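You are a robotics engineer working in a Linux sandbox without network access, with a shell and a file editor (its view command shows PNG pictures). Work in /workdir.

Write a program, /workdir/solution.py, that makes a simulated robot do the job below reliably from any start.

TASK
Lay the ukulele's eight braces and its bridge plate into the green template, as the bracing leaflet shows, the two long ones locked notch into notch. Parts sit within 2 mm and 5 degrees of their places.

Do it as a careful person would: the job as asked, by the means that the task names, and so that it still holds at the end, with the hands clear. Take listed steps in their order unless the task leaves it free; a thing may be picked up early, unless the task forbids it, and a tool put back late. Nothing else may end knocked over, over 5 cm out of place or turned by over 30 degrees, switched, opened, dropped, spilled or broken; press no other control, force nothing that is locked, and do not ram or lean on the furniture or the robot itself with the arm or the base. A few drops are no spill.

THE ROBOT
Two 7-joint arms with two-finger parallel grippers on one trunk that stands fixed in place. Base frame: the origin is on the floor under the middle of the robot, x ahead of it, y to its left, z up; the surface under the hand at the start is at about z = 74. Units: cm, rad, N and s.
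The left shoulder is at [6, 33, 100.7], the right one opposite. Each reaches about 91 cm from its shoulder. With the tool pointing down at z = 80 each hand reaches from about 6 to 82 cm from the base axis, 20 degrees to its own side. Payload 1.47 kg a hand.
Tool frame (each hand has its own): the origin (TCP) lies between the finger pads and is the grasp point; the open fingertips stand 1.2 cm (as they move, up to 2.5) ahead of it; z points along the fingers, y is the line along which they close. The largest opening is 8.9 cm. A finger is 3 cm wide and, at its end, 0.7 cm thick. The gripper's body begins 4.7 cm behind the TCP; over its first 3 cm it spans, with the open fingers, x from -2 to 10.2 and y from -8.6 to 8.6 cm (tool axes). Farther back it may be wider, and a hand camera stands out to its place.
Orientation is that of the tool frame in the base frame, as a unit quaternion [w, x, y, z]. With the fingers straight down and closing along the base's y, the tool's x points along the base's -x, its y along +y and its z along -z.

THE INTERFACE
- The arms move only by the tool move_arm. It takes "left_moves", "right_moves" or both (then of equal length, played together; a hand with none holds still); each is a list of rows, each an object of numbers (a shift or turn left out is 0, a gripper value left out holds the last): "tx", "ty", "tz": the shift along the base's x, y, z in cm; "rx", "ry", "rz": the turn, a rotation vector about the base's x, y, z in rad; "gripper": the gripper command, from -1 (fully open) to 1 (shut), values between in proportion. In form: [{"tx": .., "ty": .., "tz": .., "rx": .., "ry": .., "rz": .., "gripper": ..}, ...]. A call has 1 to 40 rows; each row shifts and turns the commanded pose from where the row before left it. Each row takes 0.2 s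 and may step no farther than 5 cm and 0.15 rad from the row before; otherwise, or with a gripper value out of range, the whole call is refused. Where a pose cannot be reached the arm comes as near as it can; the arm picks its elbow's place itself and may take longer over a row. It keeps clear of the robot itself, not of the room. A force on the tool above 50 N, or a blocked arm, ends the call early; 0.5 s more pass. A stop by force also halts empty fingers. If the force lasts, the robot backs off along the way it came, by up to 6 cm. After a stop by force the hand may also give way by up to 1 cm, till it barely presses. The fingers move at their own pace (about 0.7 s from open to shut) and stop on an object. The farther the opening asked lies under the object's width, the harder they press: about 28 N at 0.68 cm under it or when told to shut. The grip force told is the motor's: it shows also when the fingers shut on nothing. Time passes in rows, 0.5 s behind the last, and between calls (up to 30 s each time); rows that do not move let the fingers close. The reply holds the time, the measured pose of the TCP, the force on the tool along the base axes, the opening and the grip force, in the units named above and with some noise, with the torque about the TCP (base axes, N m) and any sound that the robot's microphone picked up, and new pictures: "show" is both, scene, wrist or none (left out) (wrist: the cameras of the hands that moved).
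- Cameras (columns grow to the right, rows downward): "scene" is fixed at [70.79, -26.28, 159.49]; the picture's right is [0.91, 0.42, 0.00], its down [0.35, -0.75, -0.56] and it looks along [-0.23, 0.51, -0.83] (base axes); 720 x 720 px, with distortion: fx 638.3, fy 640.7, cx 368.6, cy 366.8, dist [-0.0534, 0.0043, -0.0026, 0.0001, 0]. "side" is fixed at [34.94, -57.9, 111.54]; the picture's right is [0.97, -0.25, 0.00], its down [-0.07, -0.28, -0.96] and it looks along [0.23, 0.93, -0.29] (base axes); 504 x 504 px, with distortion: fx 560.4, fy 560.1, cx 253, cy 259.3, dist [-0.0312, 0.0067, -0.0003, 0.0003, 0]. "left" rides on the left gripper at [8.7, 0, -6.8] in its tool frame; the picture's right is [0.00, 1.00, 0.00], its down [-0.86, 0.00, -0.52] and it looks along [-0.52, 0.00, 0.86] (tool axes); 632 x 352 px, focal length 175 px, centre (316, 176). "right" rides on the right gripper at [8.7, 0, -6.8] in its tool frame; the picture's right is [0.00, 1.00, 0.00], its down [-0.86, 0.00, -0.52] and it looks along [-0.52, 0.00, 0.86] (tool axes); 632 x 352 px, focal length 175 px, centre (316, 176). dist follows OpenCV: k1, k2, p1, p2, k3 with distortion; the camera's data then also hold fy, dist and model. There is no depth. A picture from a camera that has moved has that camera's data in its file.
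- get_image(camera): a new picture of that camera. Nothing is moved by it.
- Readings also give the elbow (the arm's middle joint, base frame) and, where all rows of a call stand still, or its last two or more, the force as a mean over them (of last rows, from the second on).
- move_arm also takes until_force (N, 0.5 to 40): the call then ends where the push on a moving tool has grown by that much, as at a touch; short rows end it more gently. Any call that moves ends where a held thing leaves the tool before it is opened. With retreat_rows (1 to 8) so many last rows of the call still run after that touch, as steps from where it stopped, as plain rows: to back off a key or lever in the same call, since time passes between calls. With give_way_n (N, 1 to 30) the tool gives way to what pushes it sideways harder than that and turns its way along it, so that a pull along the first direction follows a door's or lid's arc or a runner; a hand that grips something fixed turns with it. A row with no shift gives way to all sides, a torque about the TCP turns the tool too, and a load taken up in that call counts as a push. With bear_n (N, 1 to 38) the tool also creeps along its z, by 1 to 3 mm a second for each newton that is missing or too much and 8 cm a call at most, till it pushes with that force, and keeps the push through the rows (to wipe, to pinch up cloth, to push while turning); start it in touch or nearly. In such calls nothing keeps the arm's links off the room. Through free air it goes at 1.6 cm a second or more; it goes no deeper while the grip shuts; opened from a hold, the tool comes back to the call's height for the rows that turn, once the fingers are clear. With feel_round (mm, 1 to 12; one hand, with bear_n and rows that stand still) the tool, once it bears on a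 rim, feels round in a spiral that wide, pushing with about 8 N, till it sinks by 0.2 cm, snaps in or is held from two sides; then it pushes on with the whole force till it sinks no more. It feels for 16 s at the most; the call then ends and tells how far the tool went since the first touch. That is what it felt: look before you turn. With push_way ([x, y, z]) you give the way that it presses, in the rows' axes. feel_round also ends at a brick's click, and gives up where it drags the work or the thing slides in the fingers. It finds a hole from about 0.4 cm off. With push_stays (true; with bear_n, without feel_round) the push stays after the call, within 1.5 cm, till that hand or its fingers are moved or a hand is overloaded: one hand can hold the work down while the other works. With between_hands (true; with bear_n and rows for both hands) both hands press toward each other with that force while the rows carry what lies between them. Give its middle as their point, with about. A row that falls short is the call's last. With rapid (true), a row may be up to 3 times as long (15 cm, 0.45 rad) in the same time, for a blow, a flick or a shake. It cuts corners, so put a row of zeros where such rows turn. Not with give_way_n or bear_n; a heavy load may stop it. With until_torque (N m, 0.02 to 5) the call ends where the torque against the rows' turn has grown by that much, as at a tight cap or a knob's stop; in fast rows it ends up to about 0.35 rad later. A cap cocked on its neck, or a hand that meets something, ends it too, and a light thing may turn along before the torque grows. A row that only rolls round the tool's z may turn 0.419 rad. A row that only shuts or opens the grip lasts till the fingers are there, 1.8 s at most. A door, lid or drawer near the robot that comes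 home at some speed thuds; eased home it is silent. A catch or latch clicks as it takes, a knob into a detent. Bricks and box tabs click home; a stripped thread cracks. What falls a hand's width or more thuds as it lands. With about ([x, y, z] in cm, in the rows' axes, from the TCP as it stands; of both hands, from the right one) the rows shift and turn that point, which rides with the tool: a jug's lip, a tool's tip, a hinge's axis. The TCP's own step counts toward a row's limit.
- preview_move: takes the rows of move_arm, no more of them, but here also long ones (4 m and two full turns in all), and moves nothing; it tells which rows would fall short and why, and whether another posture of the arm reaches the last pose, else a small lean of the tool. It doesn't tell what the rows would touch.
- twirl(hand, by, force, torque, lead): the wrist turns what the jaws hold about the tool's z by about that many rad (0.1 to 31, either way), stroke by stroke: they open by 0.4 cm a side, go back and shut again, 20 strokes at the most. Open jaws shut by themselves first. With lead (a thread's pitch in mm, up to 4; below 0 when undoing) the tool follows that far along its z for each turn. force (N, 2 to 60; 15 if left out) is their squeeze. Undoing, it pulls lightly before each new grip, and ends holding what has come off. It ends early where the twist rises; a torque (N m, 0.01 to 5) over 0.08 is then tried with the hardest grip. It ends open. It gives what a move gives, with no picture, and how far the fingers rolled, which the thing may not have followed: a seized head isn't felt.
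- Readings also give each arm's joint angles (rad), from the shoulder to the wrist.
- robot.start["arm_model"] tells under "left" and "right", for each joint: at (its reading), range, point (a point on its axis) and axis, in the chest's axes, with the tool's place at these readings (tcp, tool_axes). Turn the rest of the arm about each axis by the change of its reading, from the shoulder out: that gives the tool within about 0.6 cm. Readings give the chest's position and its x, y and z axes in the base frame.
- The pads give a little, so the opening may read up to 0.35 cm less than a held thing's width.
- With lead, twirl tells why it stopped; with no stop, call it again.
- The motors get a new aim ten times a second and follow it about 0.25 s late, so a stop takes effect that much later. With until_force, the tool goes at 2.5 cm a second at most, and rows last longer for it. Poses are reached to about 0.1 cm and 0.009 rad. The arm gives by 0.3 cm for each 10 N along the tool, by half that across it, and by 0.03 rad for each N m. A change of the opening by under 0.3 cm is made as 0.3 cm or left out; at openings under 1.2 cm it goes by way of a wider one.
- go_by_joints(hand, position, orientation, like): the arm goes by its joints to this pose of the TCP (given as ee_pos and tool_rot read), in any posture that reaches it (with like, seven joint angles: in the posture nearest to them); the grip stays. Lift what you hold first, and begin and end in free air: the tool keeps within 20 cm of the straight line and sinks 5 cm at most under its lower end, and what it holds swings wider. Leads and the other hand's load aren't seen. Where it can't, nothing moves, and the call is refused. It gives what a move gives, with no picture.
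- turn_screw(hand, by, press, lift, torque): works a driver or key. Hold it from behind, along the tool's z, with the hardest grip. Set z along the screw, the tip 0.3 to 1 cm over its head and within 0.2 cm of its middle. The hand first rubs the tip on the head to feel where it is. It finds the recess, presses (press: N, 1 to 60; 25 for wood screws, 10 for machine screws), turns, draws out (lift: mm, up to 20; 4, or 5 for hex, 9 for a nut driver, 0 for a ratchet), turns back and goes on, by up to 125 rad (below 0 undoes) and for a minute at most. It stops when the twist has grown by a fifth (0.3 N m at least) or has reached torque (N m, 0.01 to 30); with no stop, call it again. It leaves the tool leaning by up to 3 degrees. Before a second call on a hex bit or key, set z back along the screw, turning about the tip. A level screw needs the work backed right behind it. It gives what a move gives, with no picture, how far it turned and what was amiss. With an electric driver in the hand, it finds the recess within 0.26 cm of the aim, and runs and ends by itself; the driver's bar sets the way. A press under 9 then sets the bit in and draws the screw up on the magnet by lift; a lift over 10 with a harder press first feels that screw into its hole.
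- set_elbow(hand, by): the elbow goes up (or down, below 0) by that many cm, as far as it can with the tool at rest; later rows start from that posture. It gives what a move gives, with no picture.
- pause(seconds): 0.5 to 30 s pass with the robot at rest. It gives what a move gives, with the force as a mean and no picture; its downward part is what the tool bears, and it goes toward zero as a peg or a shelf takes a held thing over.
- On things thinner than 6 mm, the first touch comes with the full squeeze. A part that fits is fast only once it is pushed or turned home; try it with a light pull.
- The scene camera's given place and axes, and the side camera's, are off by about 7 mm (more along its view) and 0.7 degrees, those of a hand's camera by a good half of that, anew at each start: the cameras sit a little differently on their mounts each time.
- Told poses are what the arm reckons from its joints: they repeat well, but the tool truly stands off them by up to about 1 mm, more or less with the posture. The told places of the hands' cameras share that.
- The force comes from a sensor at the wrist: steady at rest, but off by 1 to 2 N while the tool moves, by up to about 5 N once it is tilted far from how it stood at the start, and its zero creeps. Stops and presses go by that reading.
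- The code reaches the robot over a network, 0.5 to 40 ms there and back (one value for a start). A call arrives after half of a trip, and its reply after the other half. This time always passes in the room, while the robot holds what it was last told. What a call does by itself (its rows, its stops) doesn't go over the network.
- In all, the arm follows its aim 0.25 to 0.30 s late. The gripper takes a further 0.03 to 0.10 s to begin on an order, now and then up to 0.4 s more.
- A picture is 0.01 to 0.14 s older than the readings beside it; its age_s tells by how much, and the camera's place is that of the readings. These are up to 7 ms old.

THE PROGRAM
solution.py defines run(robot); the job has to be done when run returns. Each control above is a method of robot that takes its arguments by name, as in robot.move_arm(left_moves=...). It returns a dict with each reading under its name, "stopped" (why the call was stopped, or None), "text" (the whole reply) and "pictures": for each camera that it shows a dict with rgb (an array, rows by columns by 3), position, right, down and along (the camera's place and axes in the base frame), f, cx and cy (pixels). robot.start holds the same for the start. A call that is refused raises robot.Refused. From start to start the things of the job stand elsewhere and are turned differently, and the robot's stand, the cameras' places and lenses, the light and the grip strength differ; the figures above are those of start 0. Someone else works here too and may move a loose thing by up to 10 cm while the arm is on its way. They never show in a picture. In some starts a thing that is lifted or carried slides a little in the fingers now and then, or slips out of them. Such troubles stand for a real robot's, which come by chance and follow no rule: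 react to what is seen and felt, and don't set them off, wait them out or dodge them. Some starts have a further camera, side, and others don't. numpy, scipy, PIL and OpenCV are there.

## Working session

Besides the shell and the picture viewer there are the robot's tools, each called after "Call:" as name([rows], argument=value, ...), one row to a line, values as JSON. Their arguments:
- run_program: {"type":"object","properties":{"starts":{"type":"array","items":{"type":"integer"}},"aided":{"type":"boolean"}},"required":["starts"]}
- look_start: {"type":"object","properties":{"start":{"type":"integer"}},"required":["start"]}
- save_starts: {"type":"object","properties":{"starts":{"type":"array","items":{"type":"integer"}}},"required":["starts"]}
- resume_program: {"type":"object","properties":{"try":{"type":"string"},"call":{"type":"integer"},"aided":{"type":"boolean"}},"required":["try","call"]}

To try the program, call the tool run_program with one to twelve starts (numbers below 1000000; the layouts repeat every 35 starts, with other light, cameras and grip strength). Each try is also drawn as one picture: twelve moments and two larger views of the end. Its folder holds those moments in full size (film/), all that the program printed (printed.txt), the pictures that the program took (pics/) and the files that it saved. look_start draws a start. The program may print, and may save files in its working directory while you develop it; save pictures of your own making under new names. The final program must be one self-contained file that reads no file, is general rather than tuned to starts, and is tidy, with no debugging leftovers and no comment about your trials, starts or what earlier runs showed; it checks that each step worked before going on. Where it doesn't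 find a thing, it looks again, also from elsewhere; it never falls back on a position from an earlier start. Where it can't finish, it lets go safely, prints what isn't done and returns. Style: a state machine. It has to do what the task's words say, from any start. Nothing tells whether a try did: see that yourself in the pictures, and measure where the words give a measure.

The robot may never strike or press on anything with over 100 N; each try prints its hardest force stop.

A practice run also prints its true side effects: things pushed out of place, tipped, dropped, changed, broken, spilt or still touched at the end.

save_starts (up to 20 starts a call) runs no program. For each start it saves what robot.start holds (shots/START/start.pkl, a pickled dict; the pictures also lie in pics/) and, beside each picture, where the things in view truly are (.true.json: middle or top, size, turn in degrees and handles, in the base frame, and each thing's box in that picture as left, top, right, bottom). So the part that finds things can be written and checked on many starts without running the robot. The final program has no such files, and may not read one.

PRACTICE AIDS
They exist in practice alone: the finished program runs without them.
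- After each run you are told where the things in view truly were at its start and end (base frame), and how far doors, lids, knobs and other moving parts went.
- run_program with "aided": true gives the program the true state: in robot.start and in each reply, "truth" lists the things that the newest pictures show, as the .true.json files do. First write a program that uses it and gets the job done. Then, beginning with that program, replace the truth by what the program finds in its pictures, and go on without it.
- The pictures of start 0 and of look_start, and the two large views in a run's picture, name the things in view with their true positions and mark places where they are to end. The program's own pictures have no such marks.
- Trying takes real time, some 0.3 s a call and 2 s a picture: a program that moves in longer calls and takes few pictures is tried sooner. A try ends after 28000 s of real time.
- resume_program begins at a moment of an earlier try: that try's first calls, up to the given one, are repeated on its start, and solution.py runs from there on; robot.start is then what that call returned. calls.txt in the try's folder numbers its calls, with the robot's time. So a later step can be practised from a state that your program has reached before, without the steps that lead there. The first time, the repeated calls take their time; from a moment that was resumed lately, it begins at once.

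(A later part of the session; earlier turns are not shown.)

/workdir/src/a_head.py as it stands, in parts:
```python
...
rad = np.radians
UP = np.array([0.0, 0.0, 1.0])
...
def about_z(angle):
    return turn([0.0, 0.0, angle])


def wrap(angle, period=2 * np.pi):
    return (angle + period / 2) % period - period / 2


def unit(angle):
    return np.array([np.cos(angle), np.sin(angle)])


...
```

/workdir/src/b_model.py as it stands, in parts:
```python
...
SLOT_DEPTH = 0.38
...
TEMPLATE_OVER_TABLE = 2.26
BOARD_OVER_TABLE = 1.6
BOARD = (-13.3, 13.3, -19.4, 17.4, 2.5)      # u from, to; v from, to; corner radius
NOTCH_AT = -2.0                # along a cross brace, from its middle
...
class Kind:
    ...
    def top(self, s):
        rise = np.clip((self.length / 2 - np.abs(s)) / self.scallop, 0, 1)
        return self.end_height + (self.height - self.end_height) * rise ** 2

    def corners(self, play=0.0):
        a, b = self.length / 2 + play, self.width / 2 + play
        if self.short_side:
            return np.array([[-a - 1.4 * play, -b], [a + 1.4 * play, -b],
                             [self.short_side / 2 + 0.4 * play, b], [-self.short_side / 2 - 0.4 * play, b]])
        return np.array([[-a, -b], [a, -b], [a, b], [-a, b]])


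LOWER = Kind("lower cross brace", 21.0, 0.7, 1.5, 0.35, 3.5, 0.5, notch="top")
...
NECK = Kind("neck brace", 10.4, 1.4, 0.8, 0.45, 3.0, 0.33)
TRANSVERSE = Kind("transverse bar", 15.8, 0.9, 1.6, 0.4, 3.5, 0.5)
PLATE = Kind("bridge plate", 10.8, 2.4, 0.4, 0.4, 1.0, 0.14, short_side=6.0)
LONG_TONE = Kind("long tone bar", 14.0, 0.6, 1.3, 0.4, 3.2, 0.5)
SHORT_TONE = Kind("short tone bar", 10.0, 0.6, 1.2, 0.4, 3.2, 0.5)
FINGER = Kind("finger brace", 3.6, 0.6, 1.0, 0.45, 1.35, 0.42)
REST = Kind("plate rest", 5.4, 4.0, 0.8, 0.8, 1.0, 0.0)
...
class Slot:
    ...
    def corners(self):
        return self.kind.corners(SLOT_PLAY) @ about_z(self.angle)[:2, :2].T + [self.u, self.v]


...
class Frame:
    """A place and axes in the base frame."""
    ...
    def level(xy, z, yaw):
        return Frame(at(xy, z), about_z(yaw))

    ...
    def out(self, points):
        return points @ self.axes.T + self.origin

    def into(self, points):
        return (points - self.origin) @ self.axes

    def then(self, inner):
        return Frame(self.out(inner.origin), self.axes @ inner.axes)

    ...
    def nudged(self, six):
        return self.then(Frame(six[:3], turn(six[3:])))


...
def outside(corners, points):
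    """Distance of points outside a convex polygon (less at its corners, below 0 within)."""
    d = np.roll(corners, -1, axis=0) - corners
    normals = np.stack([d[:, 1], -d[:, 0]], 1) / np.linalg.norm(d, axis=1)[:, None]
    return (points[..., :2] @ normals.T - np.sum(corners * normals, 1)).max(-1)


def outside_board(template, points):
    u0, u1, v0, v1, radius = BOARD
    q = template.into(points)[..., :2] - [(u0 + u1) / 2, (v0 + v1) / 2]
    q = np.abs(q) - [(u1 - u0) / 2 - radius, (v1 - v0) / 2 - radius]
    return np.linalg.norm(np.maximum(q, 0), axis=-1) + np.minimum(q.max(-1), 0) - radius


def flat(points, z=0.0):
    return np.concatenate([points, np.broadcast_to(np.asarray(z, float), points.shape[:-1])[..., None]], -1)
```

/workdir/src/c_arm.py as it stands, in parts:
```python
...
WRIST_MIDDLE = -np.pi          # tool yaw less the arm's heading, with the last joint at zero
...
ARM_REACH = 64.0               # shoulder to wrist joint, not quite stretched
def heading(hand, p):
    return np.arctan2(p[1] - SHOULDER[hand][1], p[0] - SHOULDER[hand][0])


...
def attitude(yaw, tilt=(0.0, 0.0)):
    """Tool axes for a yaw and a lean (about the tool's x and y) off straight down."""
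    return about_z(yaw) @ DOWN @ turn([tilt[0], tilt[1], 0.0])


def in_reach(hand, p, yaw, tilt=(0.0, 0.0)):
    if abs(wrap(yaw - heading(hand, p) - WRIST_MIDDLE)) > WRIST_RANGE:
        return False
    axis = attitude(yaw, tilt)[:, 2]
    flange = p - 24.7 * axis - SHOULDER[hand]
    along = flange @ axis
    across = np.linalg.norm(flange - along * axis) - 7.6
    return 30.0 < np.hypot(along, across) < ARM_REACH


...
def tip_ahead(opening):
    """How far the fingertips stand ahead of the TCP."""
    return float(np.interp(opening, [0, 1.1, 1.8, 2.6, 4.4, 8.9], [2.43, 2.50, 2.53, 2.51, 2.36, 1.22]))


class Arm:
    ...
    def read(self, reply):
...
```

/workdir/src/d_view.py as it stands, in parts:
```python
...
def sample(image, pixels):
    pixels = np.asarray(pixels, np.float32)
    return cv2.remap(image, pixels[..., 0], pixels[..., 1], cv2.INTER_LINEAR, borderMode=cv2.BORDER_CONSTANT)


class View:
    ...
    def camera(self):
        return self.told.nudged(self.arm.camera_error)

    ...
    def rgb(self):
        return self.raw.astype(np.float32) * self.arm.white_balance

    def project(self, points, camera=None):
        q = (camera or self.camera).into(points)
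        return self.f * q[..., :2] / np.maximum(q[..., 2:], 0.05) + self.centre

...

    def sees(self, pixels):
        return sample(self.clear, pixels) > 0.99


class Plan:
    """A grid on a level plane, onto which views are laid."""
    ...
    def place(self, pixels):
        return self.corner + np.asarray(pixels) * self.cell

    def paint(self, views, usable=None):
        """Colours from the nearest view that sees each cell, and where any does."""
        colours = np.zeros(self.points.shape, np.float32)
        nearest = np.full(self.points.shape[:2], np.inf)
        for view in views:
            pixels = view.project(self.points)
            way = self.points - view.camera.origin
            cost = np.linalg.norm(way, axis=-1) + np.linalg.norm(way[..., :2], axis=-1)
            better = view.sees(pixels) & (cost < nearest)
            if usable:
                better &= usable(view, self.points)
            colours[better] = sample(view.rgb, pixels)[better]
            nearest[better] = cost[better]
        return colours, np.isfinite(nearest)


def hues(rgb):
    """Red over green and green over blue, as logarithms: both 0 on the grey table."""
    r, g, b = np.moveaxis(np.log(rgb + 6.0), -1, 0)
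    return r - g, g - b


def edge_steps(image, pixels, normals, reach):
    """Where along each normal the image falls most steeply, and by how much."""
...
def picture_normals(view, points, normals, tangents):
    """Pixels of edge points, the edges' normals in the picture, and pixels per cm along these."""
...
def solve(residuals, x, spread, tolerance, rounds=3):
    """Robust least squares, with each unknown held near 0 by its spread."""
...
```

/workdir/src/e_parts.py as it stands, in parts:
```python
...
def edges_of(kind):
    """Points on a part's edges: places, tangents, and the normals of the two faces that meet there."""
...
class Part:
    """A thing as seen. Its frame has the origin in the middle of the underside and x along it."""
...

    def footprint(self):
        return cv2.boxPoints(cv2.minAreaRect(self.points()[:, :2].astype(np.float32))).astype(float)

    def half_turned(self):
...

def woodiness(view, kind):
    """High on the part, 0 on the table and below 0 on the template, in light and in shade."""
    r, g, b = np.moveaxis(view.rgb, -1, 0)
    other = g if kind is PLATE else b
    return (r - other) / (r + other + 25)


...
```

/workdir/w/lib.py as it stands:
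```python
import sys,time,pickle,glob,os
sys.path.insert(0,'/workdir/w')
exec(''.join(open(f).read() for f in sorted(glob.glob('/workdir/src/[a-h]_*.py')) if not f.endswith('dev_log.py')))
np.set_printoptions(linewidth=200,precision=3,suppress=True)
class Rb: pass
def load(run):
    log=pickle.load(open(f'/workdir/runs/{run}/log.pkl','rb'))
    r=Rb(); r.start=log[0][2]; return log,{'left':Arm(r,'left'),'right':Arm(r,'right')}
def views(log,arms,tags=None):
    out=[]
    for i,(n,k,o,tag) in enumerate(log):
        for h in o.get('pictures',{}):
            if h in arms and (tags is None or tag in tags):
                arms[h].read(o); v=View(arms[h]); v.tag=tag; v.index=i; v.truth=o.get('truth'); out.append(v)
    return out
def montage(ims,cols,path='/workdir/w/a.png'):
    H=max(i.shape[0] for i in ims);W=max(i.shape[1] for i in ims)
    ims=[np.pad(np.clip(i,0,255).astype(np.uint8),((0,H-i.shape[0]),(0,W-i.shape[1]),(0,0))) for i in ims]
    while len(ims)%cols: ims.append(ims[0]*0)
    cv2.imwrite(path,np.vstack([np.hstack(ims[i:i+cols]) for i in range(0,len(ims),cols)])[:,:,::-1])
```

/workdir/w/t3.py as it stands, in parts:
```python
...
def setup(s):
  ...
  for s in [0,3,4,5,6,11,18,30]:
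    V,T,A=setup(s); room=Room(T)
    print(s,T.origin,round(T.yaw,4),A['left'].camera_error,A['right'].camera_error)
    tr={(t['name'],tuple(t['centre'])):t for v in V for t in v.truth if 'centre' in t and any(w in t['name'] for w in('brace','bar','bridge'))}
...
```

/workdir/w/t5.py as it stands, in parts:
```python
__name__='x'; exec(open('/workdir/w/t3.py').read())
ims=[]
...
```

View /workdir/w/a.png

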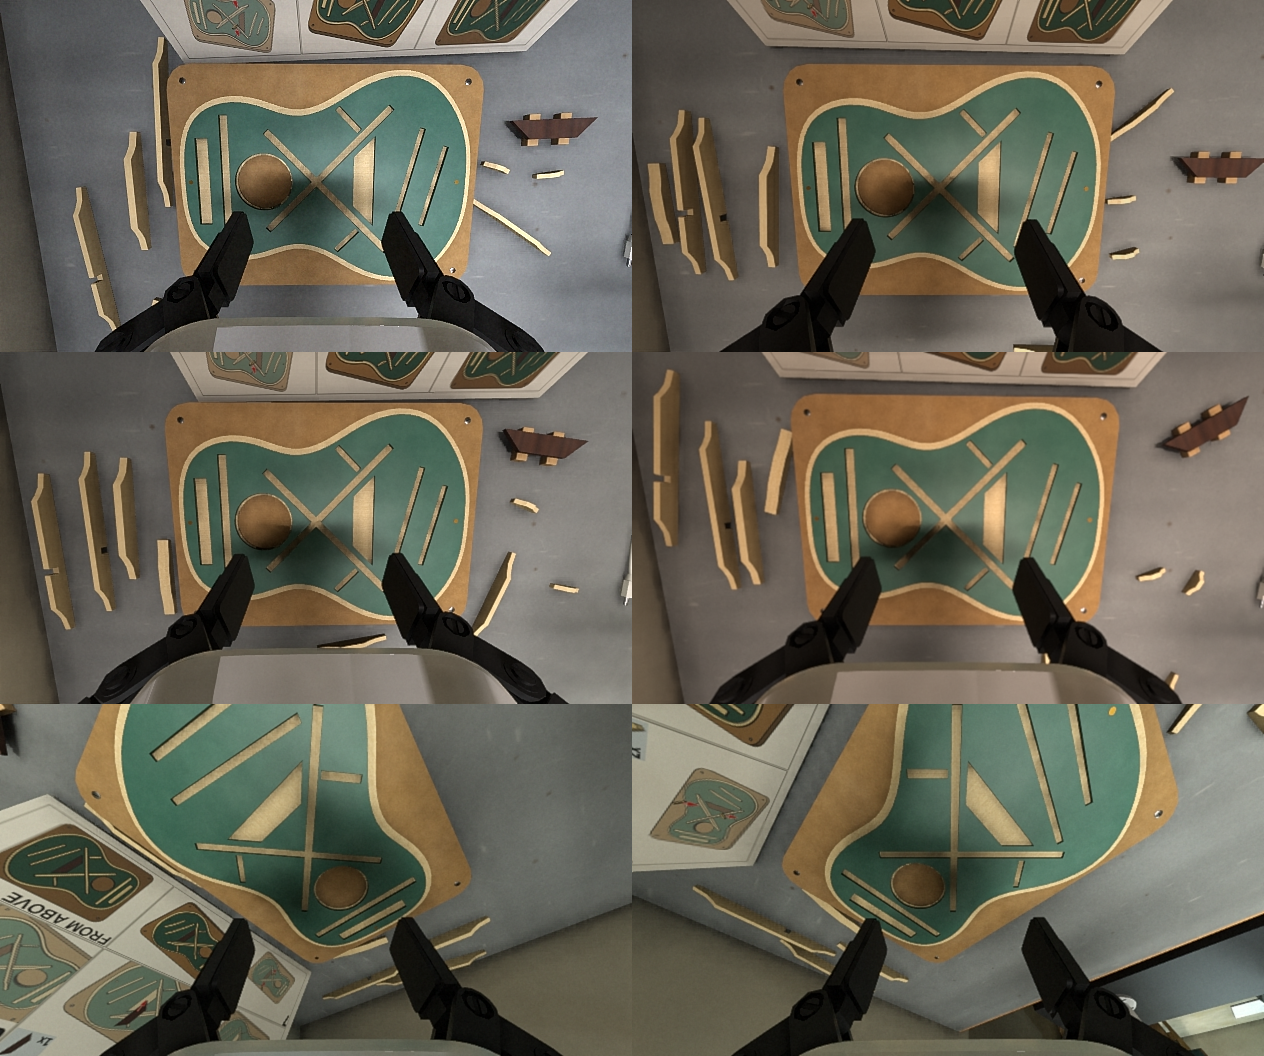

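```bash
cd /workdir; python3 - <<'E'
s=open('src/e_parts.py').read()
i=s.index("def woodiness")
s=s[:i]+'''def tint(view, kind, linear=False):
    """High on the part, 0 on the table and below 0 on the template; unless linear, also in shade."""
    r, g, b = np.moveaxis(view.rgb, -1, 0)
    colour = 1.5 * (r - 1.6 * g + 0.6 * b) if kind is PLATE else r - b
    return colour if linear else colour / (r + b + 25)


def outline(view, part, sharp=False):
    """A part's outline in a view: its own points, their pixels, the outward normals there, and
    which points lie against the background. sharp takes the rim of the top face for the sides."""
    p, tangents, n1, n2 = edges_of(part.kind)
    way = part.frame.into(view.camera.origin) - p
    way /= np.linalg.norm(way, axis=1)[:, None]
    outer = np.sum(way * n1, 1) * np.sum(way * n2, 1) < 0
    keep = outer
    if sharp and part.kind is not PLATE:
        keep = (np.maximum(n1[:, 2], n2[:, 2]) > 0.5) | (outer & (np.abs(tangents[:, 1]) > 0.9))
    keep = keep & (np.abs(np.sum(way * tangents, 1)) < 0.93) & (np.sum(n1 * n2, 1) < 0.5)
    turned = part.frame.axes.T
    away = np.where(outer[:, None], n1 + n2, (n1 + n2) * [1, 1, 0])
    pixels, m, _ = picture_normals(view, part.frame.out(p[keep]), away[keep] @ turned, tangents[keep] @ turned)
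    return p[keep], pixels, m, outer[keep]


def fit_part(views, part, spread, reaches, masks=None, sharp=False):
    """Moves a part's model onto its outline in the views. spread is in the part's own axes.

    Colour finds the outline in any light but bleeds by a pixel; brightness (sharp) does not."""
    colours = [tint(view, part.kind) for view in views]
    passes = [(reach, False) for reach in reaches] + [(2.0, True), (1.5, True)] * sharp
    x, score = np.zeros(7), 0.0
    for reach, crisp in passes:
        guess, edges = replace(part, frame=part.frame.nudged(x[:6])), []
        for view, colour, mask in zip(views, colours, masks or [view.clear for view in views]):
            p, pixels, m, outer = outline(view, guess, crisp)
            image = colour if not crisp else tint(view, PLATE, True) if part.kind is PLATE else view.rgb[..., 0]
            offset, step = edge_steps(image, pixels + (0 if crisp else 0.7) * m, m, reach)
            found = pixels + (offset[:, None] + (0 if crisp else 0.7)) * m
            within, beyond = (sample(colour, (found + d * m)[None])[0] for d in (-1.5, 2.5))
            plain = (step > (4 if crisp else 0.02)) & (within > 0.06) & ((beyond < 0.55 * within) | ~outer)
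            seen = view.sees(pixels[None])[0] & (sample(mask, (pixels + 2.5 * m)[None])[0] > 0.99)
            edges.append((view, p[seen], found[seen], m[seen], plain[seen]))
        plain = np.concatenate([edge[4] for edge in edges])
        bleed = 0.0 if crisp else 0.7

        def residuals(x):
            frame = part.frame.nudged(x[:6])
            return plain * (bleed + x[6] + np.concatenate([np.sum((view.project(frame.out(p)) - q) * m, 1)
                                                           for view, p, q, m, _ in edges]))

        x = solve(residuals, x * np.r_[np.ones(6), 0], np.r_[spread, 0.15], 0.3 if crisp else reach / 3)
        if not crisp and len(plain) > 10:
            agrees = plain & (np.abs(residuals(x)) < 1.1)
            along = np.concatenate([edge[1][:, 0] for edge in edges]) / (part.kind.length / 2)
            tip = 0.7 if part.kind is PLATE else 0.995
            ends = [agrees[where].mean() if where.any() else 0.0 for where in (along > tip, along < -tip)]
            score = agrees.mean() * (0.5 + 0.5 * np.mean(ends)) * min(1.0, 1.8 - abs(x[6]))
    return Part(part.kind, part.frame.nudged(x[:6]), float(score))


ON_A_LEVEL = np.array([0.5, 0.5, 1e-4, 1e-5, 1e-5, 0.1])


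def blobs(view, mask, z):
    """Wood-coloured patches within the mask: (reddish, middle, yaw, length) of each."""
    x, y, _ = view.camera.origin
    plan = Plan(x - 30, x + 30, y - 30, y + 30, z, 0.125)
    pixels = view.project(plan.points)
    seen = sample(mask, pixels) > 0.99
    red, yellow = hues(cv2.GaussianBlur(sample(view.rgb, pixels), (0, 0), 1.0))
    plate = seen & (red > 0.15) & (yellow < 0.5 * red)
    plate = cv2.morphologyEx(plate.astype(np.uint8), cv2.MORPH_OPEN, np.ones((4, 4), np.uint8))
    wood = seen & (yellow > 0.18) & (red + yellow > 0.3) & (yellow < 0.8)
    wood &= cv2.dilate(plate, np.ones((19, 19), np.uint8)) == 0
    for reddish, patches in ((True, plate), (False, wood.astype(np.uint8))):
        for contour in cv2.findContours(patches, cv2.RETR_EXTERNAL, cv2.CHAIN_APPROX_NONE)[0]:
            middle, size, angle = cv2.minAreaRect(contour)
            yaw = rad(angle) + (np.pi / 2 if size[1] > size[0] else 0)
            if cv2.contourArea(contour) * plan.cell ** 2 > 1.0:
                yield reddish, plan.place(middle), yaw, max(size) * plan.cell


def notch_side(views, part, notch):
    """Evidence for a notch toward the part's -x (above 0) or toward its +x (below 0)."""
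    evidence = []
    for view in views:
        eye = part.frame.into(view.camera.origin)
        line, image = np.array([0.0, 0.0, part.kind.height]), np.log(view.rgb[..., 0] + 6)
        if notch == "under":
            line, image = np.array([0.0, np.sign(eye[1]) * part.kind.width / 2, 0.45]), 5 * tint(view, part.kind)
        if (abs(eye[1]) > 0.5 * eye[2]) != (notch == "under") or abs(eye[0]) > eye[2]:
            continue
        along = np.arange(-1.2, 1.21, 0.1)
        pixels = view.project(part.frame.out(line + np.add.outer([NOTCH_AT, -NOTCH_AT], along)[..., None] * [1, 0, 0]))
        if view.sees(pixels).all():
            values = sample(image, pixels)
            beside = np.minimum(values[:, along < -0.65].mean(1), values[:, along > 0.65].mean(1))
            dips = beside - np.sort(values[:, np.abs(along) < 0.45])[:, :4].mean(1)
            evidence.append(max(dips[0], 0) - max(dips[1], 0))
    return max(evidence, key=abs, default=0.0)


def find_parts(views, room, kinds):
    """The parts that stand on the table, as far as the views show them."""
    found = []
    for view in views:
        mask = room.table_mask(view)
        for reddish, middle, yaw, length in blobs(view, mask, room.table + 0.6):
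            for kind in kinds:
                if reddish != (kind is PLATE) or not -1.0 - 1.5 * reddish < length - kind.length < 1.4:
                    continue
                for z, way in product((0.0, REST.height), (0, np.pi)) if reddish else [(0.0, 0.0)]:
                    guess = Part(kind, Frame.level(middle, room.table + z, yaw + way))
                    part = fit_part([view], guess, ON_A_LEVEL, (5, 3, 2), [mask])
                    distance = np.linalg.norm(part.middle[:2] - view.camera.origin[:2])
                    found.append((part.score - 0.01 * distance, part))
    parts = []
    for _, part in sorted(found, key=lambda entry: -entry[0]):
        if part.score > 0.6 and all(other.distance(part.points()).min() > 0.2 for other in parts):
            parts.append(part)
    return parts


'''
s=s.replace('''    def footprint(self):
        return cv2.boxPoints(cv2.minAreaRect(self.points()[:, :2].astype(np.float32))).astype(float)
''','''    def distance(self, points):
        """How far points are from the part; below 0 within it."""
        x, y, z = np.moveaxis(self.frame.into(points), -1, 0)
        if self.kind is REST:
            beside = np.maximum(np.abs(np.abs(x) - 2.0) - 0.7, np.abs(y) - REST.width / 2)
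        else:
            beside = outside(self.kind.corners(), np.stack([x, y], -1))
        return np.maximum(beside, np.maximum(z - self.kind.top(x), -z))
''')
open('src/e_parts.py','w').write(s)
s=open('src/d_view.py').read()
s=s.replace('''    def paint(self, views, usable=None):''','''    def paint(self, views):''').replace('''            if usable:
                better &= usable(view, self.points)
''','')
s=s.replace('''    def sees(self, pixels):''','''    def covered(self, points):
        """1 where the convex body with these corners covers the picture."""
        q = self.camera.into(points)
        near, far = q[q[:, 2] < 1.0], q[q[:, 2] >= 1.0]
        cuts = [a + (far - a) * ((1.0 - a[2]) / (far[:, 2:] - a[2])) for a in near]
        mask = np.zeros(self.clear.shape, np.uint8)
        if len(far):
            pixels = self.project(self.camera.out(np.vstack([far, *cuts])))
            cv2.fillConvexPoly(mask, cv2.convexHull(pixels.round().astype(np.int32)), 1)
        return mask

    def sees(self, pixels):''')
open('src/d_view.py','w').write(s)
E
cat > src/f_room.py <<'E'
# ---------------------------------------------------------------- the room

LEAFLET = (19.3, 21.0, 26.5)   # how far its top leans back, half its width, its height


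def find_leaflet(views, template, z):
    """The middle of the leaflet's foot, by the contrast along its white border; None if unseen."""
    back, half, height = LEAFLET
    rise = np.array([back, 0.0, height]) / np.hypot(back, height)
    foot = np.outer(np.linspace(-half + 1, half - 1, 12), [0, 1, 0])
    inner, outer = [foot + 0.35 * rise], [foot - [0.4, 0, 0]]
    for side in (-1, 1):
        edge = np.outer(np.linspace(0.7, 7.0, 8), rise) + [0, side * half, 0]
        inner.append(edge - [0, 0.3 * side, 0])
        outer.append(edge + [0, 0.4 * side, 0])
    feet = Plan(template.origin[0] + 12, template.origin[0] + 22, template.origin[1] - 20, template.origin[1] + 15, z, 0.25)
    places, best = feet.points.reshape(-1, 1, 3), (0.15, None)
    for yaw in rad(np.arange(-4, 4.1)):
        total = weight = 0.0
        for view in views:
            white = np.log(view.rgb.min(-1) + 6)
            a, b = (view.project(places + np.vstack(points) @ about_z(yaw).T) for points in (inner, outer))
            seen = view.sees(a) & view.sees(b)
            total, weight = total + np.clip(sample(white, a) - sample(white, b), -0.4, 0.4) * seen, weight + seen
        score = (total / np.maximum(weight, 1)).mean(1)
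        if score.max() > best[0]:
            best = (score.max(), Frame(places[score.argmax(), 0], about_z(yaw)))
    return best[1]


def find_wall(view, template, z):
    """The y at which the grey table ends at the wall; None if the view does not show it."""
    x, y, _ = template.origin
    plan = Plan(x - 25, x + 25, y + 20, y + 50, z, 0.25)
    colours, seen = plan.paint([view])
    rows = np.flatnonzero(seen.mean(1) > 0.7)
    warm = np.array([np.percentile(sum(hues(colours[row][seen[row]])), 20) for row in rows])
    steps = [np.median(warm[i:i + 12]) + warm[i] - np.median(warm[i - 12:i]) - warm[i - 1]
             for i in range(12, len(warm) - 5)]
    if not steps or max(steps) < 0.1:
        return None
    return float(plan.place([0, rows[12 + int(np.argmax(steps))]])[1])


@dataclass
class Room:
    """The fixed things round the job."""
    template: Frame
    wall: float                # y of the table's edge at the wall on the left
    leaflet: Frame

    @property
    def table(self):
        return self.template.origin[2] - TEMPLATE_OVER_TABLE

    def table_mask(self, view):
        """1 where a view shows the table, and not the hand, the board, the leaflet or the walls."""
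        u0, u1, v0, v1, radius = BOARD
        ring = np.array([unit(a) for a in rad(np.arange(0, 360, 15) + 0.01)])
        ring = ring * (radius + 0.1) + np.where(ring > 0, [u1 - radius, v1 - radius], [u0 + radius, v0 + radius])
        board = np.vstack([flat(ring, z - TEMPLATE_OVER_TABLE) for z in (0.0, BOARD_OVER_TABLE)])
        back, half, height = LEAFLET
        leaflet = np.array([(x, y, z) for x, z in ((-0.3, 0), (back, height + 0.5), (back + 1, 0))
                            for y in (-half - 0.4, half + 0.4)])
        table = np.array([(x, y, self.table) for x in (22.0, 96.0) for y in (self.wall - 90, self.wall - 0.2)])
        hidden = view.covered(self.template.out(board)) | view.covered(self.leaflet.out(leaflet))
        return view.clear * view.covered(table) * (1 - hidden)

    def clearance(self, points, things):
        """The least distance of the points from the board, the wall, the leaflet and the things."""
        beside, over = outside_board(self.template, points), points[..., 2] - self.table
        x, y, z = np.moveaxis(self.leaflet.into(points), -1, 0)
        back, half, height = LEAFLET
        face = (z * back - x * height) / np.hypot(back, height)
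        gaps = [np.maximum(beside, over - BOARD_OVER_TABLE),
                np.maximum(beside + 0.6, over - TEMPLATE_OVER_TABLE),
                self.wall + 0.35 - points[..., 1],
                np.maximum(np.maximum(face, np.abs(y) - half), z - height) - 0.4]
        return float(min(gap.min() for gap in gaps + [thing.distance(points) for thing in things]))


E
cat > src/g_plan.py <<'E'
# ---------------------------------------------------------------- choosing grasps

def block(xs, ys, zs):
    return np.array(list(product(xs, ys, zs)), float)


def finger_points(opening):
    """The fingertips, in the tool frame."""
    tip, half = tip_ahead(opening), opening / 2
    return block(np.linspace(-1.5, 1.5, 7), (-half - 0.7, -half, half, half + 0.7), (tip, tip - 0.6))


@lru_cache(None)
def hand_points(opening):
    """The surface of the hand with its camera, in the tool frame."""
    tip, half = tip_ahead(opening), opening / 2
    across, widest = np.linspace(-1.5, 1.5, 5), 5.1 + 0.8 * half
    pieces = [finger_points(opening)]
    for y, z in ((half + 1.3, tip - 1.2), (half + 1.3, tip - 2.4), (half + 1.7, tip - 3.8),
                 ((half + 1.7 + widest) / 2, tip - 5.0), (widest, tip - 6.2), (widest, tip - 7.5)):
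        pieces.append(block(across, (-y, y), (z,)))
    pieces.append(block((-2.2, 2.2), (-5.3, 0, 5.3), (-4.7, -8.0)))
    pieces.append(block((-5.7,), (-2.5, 2.5), (-7.5, -13.0)))
    pieces.append(block((7.0, 10.6), (-2.3, 2.3), (-5.0, -9.0)))
    pieces += [flat(np.array([5.6 * unit(a) for a in rad(np.arange(0, 360, 30))]), z) for z in (-13.0, -19.0, -26.0)]
    return np.vstack(pieces)


@dataclass
class Grasp:
    hand: str
    p: np.ndarray
    yaw: float
    tilt: tuple
    opening: float
    direct: bool = False       # whether the part can go from it straight into its slot

    @property
    def frame(self):
        return Frame(self.p, attitude(self.yaw, self.tilt))

    def backed_off(self, by):
        return self.p - by * self.frame.axes[:, 2]

    def reachable(self):
        return all(in_reach(self.hand, self.backed_off(by), self.yaw, self.tilt) for by in (0.0, LOOK_FROM))

    def clearance(self, room, things):
        return room.clearance(self.frame.out(hand_points(round(self.opening, 1))), things)

    def carried(self, source, target):
        """The same hold on a part that has gone from one level frame to another."""
        return replace(self, p=target.out(source.into(self.p)), yaw=self.yaw + target.yaw - source.yaw)


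LOOK_FROM = 3.5                # how far back along its fingers the hand looks before it grasps


def plumb_grasp(part, hand, flip, along, gap, aside=0.0, higher=0.0):
    """Straight down across the part, with a gap on either side."""
    opening = part.kind.width + 2 * gap
    p = part.frame.out(np.array([along, aside, part.kind.grip_height + higher + tip_ahead(opening)]))
    return Grasp(hand, p, part.frame.yaw + flip * np.pi, (0.0, 0.0), opening)


def leaning_grasp(part, hand, yaw, tilt, along, gap, lowest):
    """The fingers round the part at a lean, their lowest corner that high over its underside.

    None where too little of the part comes between them."""
    axes, points, opening = attitude(yaw, tilt), part.points(), part.kind.width + 2 * gap
    shares = np.linspace(0, 1, 6)[:, None, None]
    points = (points + shares * (flat(points[:, :2], part.frame.origin[2]) - points)).reshape(-1, 3)
    corner = np.array([-np.clip(4 * axes[2, 0], -1.2, 1.2), 0.0, tip_ahead(opening)])
    p = part.frame.out(np.array([along, 0.0, 0.3])) - axes @ corner
    for _ in range(3):
        short = part.frame.origin[2] + lowest - (finger_points(opening) @ axes[2]).min() - p[2]
        p = p + UP * short
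        q = (points - p) @ axes
        q = q[(np.abs(q[:, 0]) < 1.6) & (q[:, 2] < tip_ahead(opening) + 0.1)]
        if len(q) < 4:
            return None
        opening = max(np.ptp(q[:, 1]), part.kind.width) + 2 * gap
        p = p + axes[:, 1] * (q[:, 1].max() + q[:, 1].min()) / 2
    p[2] = part.frame.origin[2] + lowest - (finger_points(opening) @ axes[2]).min()
    q = (points - p) @ axes
    deep = q[(np.abs(q[:, 0]) < 1.4) & (q[:, 2] < tip_ahead(opening) - min(0.3, part.kind.height / 2))]
    sides = part.frame.into(deep @ axes.T + p)[:, 1]
    if len(deep) < 4 or np.ptp(sides) < 0.9 * part.kind.width:
        return None
    return Grasp(hand, p, yaw, tilt, float(opening))


def places_along(kind):
    """Where along a part it may be held, the best first."""
    limit = 0.3 if kind in (PLATE, FINGER) else kind.length / 2 - kind.scallop + 0.3 + (kind is NECK)
    places = [s for s in np.arange(-7.0, 7.1, 0.5) if abs(s) <= limit]
    return sorted((s for s in places if not (kind.notch and abs(s - NOTCH_AT) < 1.0)), key=abs)


def seat_of(room, slot):
    return room.template.then(Frame.level((slot.u, slot.v), -SLOT_DEPTH, slot.angle))


def seating(room, part, grasp, slot, laid):
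    """The level frame in which the left hand, holding the part so, can lay it into the slot."""
    seat, best = seat_of(room, slot), None
    for frame in [seat] + [seat.nudged(np.array([0, 0, 0, 0, 0, np.pi]))] * (not part.kind.handed):
        there = grasp.carried(part.frame, frame)
        points = there.frame.out(hand_points(round(part.kind.width + 2 * RELEASE_GAP, 1)))
        twist = abs(wrap(there.yaw - heading("left", there.p) - WRIST_MIDDLE))
        if there.reachable() and all(other.distance(points).min() > 0.3 for other in laid):
            best = min(best or (np.inf, None), (twist, frame), key=lambda entry: entry[0])
    return best and best[1]


RELEASE_GAP = 0.35


def direct_grasp(room, part, slot, things, laid):
    """A plumb grasp by the left hand that also suits the slot."""
    if not part.upright:
        return None
    spare = max(0.0, part.kind.height - part.kind.grip_height - 0.55)
    options = []
    for (gap, need, cost), along, flip in product(((0.6, 0.35, 0), (0.4, 0.25, 3), (0.27, 0.14, 6)),
                                                  places_along(part.kind), (0, 1)):
        for aside, higher in ((0, 0), (0, spare), (0.1, spare), (-0.1, spare)):
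            options.append((cost + abs(along) + 3 * higher + 10 * abs(aside), gap, need, along, flip, aside, higher))
    others = [thing for thing in things if thing.kind is not REST or part.kind is not PLATE]
    for _, gap, need, along, flip, aside, higher in sorted(options):
        grasp = plumb_grasp(part, "left", flip, along, gap, aside, higher)
        if grasp.reachable() and grasp.clearance(room, others) > need and seating(room, part, grasp, slot, laid):
            return replace(grasp, direct=True)
    return None


def any_grasp(room, part, things):
    """The least leaning grasp, by either hand, that will do to move the part somewhere better."""
    options = []
    lows = (0.15, -0.45) if part.frame.origin[2] > room.table + 0.4 else (0.15, 0.45)
    for roll, pitch, turned in product(range(-30, 31, 5), range(-48, 49, 8), range(-30, 31, 10)):
        for gap, need, cost in ((0.5, 0.3, 0), (0.28, 0.12, 12)):
            options.append((abs(roll) + 0.4 * abs(pitch) + 0.7 * abs(turned) + cost, roll, pitch, turned, gap, need))
    for _, roll, pitch, turned, gap, need in sorted(options):
        for hand, flip in product(("right", "left"), (0, 1)):
            yaw, tilt = part.frame.yaw + flip * np.pi + rad(turned), (rad(roll), rad(pitch))
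            axes = attitude(yaw, tilt)
            for along in places_along(part.kind):
                rough = Grasp(hand, part.frame.out(np.array([along, 0.0, 0.8])) - 2.5 * axes[:, 2], yaw, tilt, 1.2)
                if along % 1 or not in_reach(hand, rough.p, yaw, tilt, 1.5) or rough.clearance(room, []) < -1.5:
                    continue
                for lowest in lows:
                    grasp = leaning_grasp(part, hand, yaw, tilt, along, gap, lowest)
                    others = [thing for thing in things if thing.kind is not REST or lowest < 0]
                    if grasp and grasp.reachable() and grasp.clearance(room, others) > need:
                        return grasp
    return None


E
python3 - <<'E'
s=open('/workdir/src/c_arm.py').read()
s=s.replace("def in_reach(hand, p, yaw, tilt=(0.0, 0.0)):","def in_reach(hand, p, yaw, tilt=(0.0, 0.0), slack=0.0):").replace("< ARM_REACH\n","< ARM_REACH + slack\n")
open('/workdir/src/c_arm.py','w').write(s)
s=open('/workdir/w/t3.py').read()
s=s.replace("room=Room(T)","cv=[v for v in V if v.tag=='c'];t0=time.time();lf=find_leaflet(cv[2:3]+cv[:1]+cv[4:],T,74);room=Room(T,find_wall([v for v in V if v.tag=='sL'][0],T,74),lf)").replace("print(s,T.origin,round(T.yaw,4),A['left'].camera_error,A['right'].camera_error)","print(s,room.wall-T.origin[1],lf.out(np.array([9.65,0,0])),np.degrees(lf.yaw),time.time()-t0)")
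open('/workdir/w/t3.py','w').write(s)
E
python3 w/t3.py
```

```text
0 38.5 [87.047 21.485 74.   ] 2.0 0.6126129627227783
   11 0.6  | neck  1.00 0.11 0.06 -1 | trans 1.00 0.07 0.12 -0 | finge 1.00 0.12 0.05 -0 | finge 1.00 -0.12 0.01 0 | long  1.00 -0.00 0.02 0 | short 1.00 0.32 0.24 -0 | bridg 0.93 -0.54 0.07 -0 | bridg 0.92 -0.13 0.17 0 | trans/lower 0.83 -2.83 0.07 -0 | lower/upper 0.71 0.11 0.33 0 N0.00,-0.91 | neck /long  0.67 3.48 -6.21 30
3 38.49999999999999 [88.165 25.303 74.   ] -1.0 0.6052303314208984
   9 0.5  | lower/upper 1.00 0.00 0.06 -0 N0.00,0.70 | finge 1.00 -0.04 -0.02 -1 | finge 1.00 0.04 0.19 -0 | neck  1.00 -0.08 -0.07 0 | bridg 0.90 0.04 0.04 0 | trans 0.90 0.03 0.14 -1 | long  1.00 0.15 0.22 -0 | bridg 0.86 0.01 0.10 -0 | lower 0.80 -0.12 -0.02 -1 N-0.38,0.02
4 38.5 [86.964 19.129 74.   ] 0.0 0.5949265956878662
   10 0.7  | lower/upper 1.00 -0.17 0.07 -0 N0.00,-0.67 | trans 1.00 -0.11 0.10 -1 | long  1.00 -0.08 -0.00 -0 | neck  1.00 -0.09 0.08 -1 | finge 1.00 0.08 0.03 -0 | finge 0.98 0.04 -0.04 -1 | short 0.99 0.12 -0.02 -0 | bridg 1.00 -0.25 -0.04 1 | bridg 0.97 0.27 -0.34 -0 | lower 0.79 -0.24 -0.02 -0 N-0.64,0.04
5 38.5 [87.943 24.121 74.   ] -1.0 0.5655062198638916
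   11 0.5  | trans 0.99 -0.16 0.17 -0 | lower/upper 0.96 -0.18 0.19 -0 N0.00,-0.50 | short 1.00 -0.09 0.18 -0 | finge 1.00 -0.13 0.11 1 | finge 1.00 -0.18 -0.08 0 | neck  0.99 -0.21 0.18 -1 | bridg 0.98 -0.14 -0.28 -0 | long  1.00 0.12 0.13 0 | trans 0.97 2.87 7.77 -0 | bridg 0.66 0.00 0.06 -0 | lower 0.68 -0.12 0.05 -0 N-0.77,0.00
6 38.5 [87.68  24.703 74.   ] 2.0 0.5906803607940674
   10 0.5  | trans 1.00 0.01 -0.20 1 | lower/upper 1.00 0.01 -0.10 0 N0.01,0.00 | long  0.99 -0.23 0.22 0 | finge 1.00 -0.12 0.07 -0 | finge 1.00 -0.21 0.10 -0 | lower 0.99 0.09 0.05 1 N0.63,-0.00 | bridg 0.98 -0.49 -0.46 0 | bridg 0.91 -0.08 -0.18 0 | short 0.81 -0.00 -0.21 -0 | neck  0.60 0.09 0.16 1
11 38.5 [86.856 32.779 74.   ] 0.0 0.5899362564086914
   9 0.6  | lower/upper 1.00 -0.00 -0.04 0 N0.00,-0.56 | trans 1.00 0.03 -0.03 1 | neck  1.00 -0.07 0.15 1 | finge 1.00 0.23 -0.25 0 | bridg 0.99 0.27 -0.03 -0 | bridg 0.99 0.42 -0.42 0 | finge 1.00 0.27 0.26 0 | lower 0.72 0.07 0.20 0 N0.15,0.00 | short/long  0.66 2.11 0.31 -1
18 38.75 [87.939 20.335 74.   ] 2.0 0.572350025177002
   11 0.7  | lower/upper 0.99 0.01 0.14 1 N-0.02,0.19 | long  1.00 0.10 -0.17 1 | finge 1.00 -0.14 0.03 -0 | neck  1.00 0.07 -0.04 2 | short 1.00 0.20 0.04 1 | finge 1.00 0.20 -0.18 0 | trans 1.00 -0.03 -0.17 1 | bridg 0.92 0.00 -0.48 1 | bridg 0.87 0.15 -0.08 0 | lower 0.71 0.05 -0.25 1 N-0.38,-0.04 | neck /short 0.63 -1.95 -8.81 -15
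30 38.25 [88.919 30.161 74.   ] 0.0 0.569422721862793
   9 0.5  | finge 1.00 0.12 -0.05 -0 | trans 1.00 0.04 0.15 0 | finge 1.00 0.03 -0.06 0 | short 1.00 -0.07 0.07 0 | lower/upper 1.00 -0.07 0.05 -0 N0.00,-0.72 | neck  0.93 -0.05 0.13 -0 | lower 0.86 0.01 0.02 0 N-0.53,0.03 | bridg 0.65 -0.00 -0.57 -2 | trans/neck  0.65 -10.07 -7.70 22
```

```bash
cd /workdir; cat > w/t6.py <<'E'
__name__='x'; exec(open('/workdir/w/t3.py').read())
ims=[]
for s,tag,i in [(0,'sL',0),(3,'sL',0),(3,'sR',2),(6,'sL',0),(11,'sR',2),(11,'c',2),(30,'sR',1),(11,'',0)]:
    V,T,A=setup(s); cv=[v for v in V if v.tag=='c']
    room=Room(T,find_wall([v for v in V if v.tag=='sL'][0],T,74),find_leaflet(cv[2:3]+cv[:1]+cv[4:],T,74))
    v=[v for v in V if v.tag==tag and (tag or v.arm.hand=='left')][i]; m=room.table_mask(v)
    im=np.clip(v.rgb*1.3*(0.55+.45*m[...,None])+(1-m[...,None])*[30,0,30],0,255).astype(np.uint8); im=cv2.resize(im,None,fx=1.5,fy=1.5,interpolation=cv2.INTER_CUBIC)
    for p in find_parts([v],room,(LOWER,NECK,TRANSVERSE,PLATE,LONG_TONE,SHORT_TONE,FINGER)):
        px=outline(v,p)[1]
        for q in px[::2]: cv2.circle(im,tuple(((q+.5)*1.5).astype(int)),0,(255,0,0),-1)
        cv2.putText(im,f'{p.kind.name[:3]}{p.score:.2f}',tuple((px[0]*1.5).astype(int)),0,.45,(255,255,0))
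    ims.append(im)
montage(ims,2)
E
python3 w/t6.py
```

```text
(no output)
```

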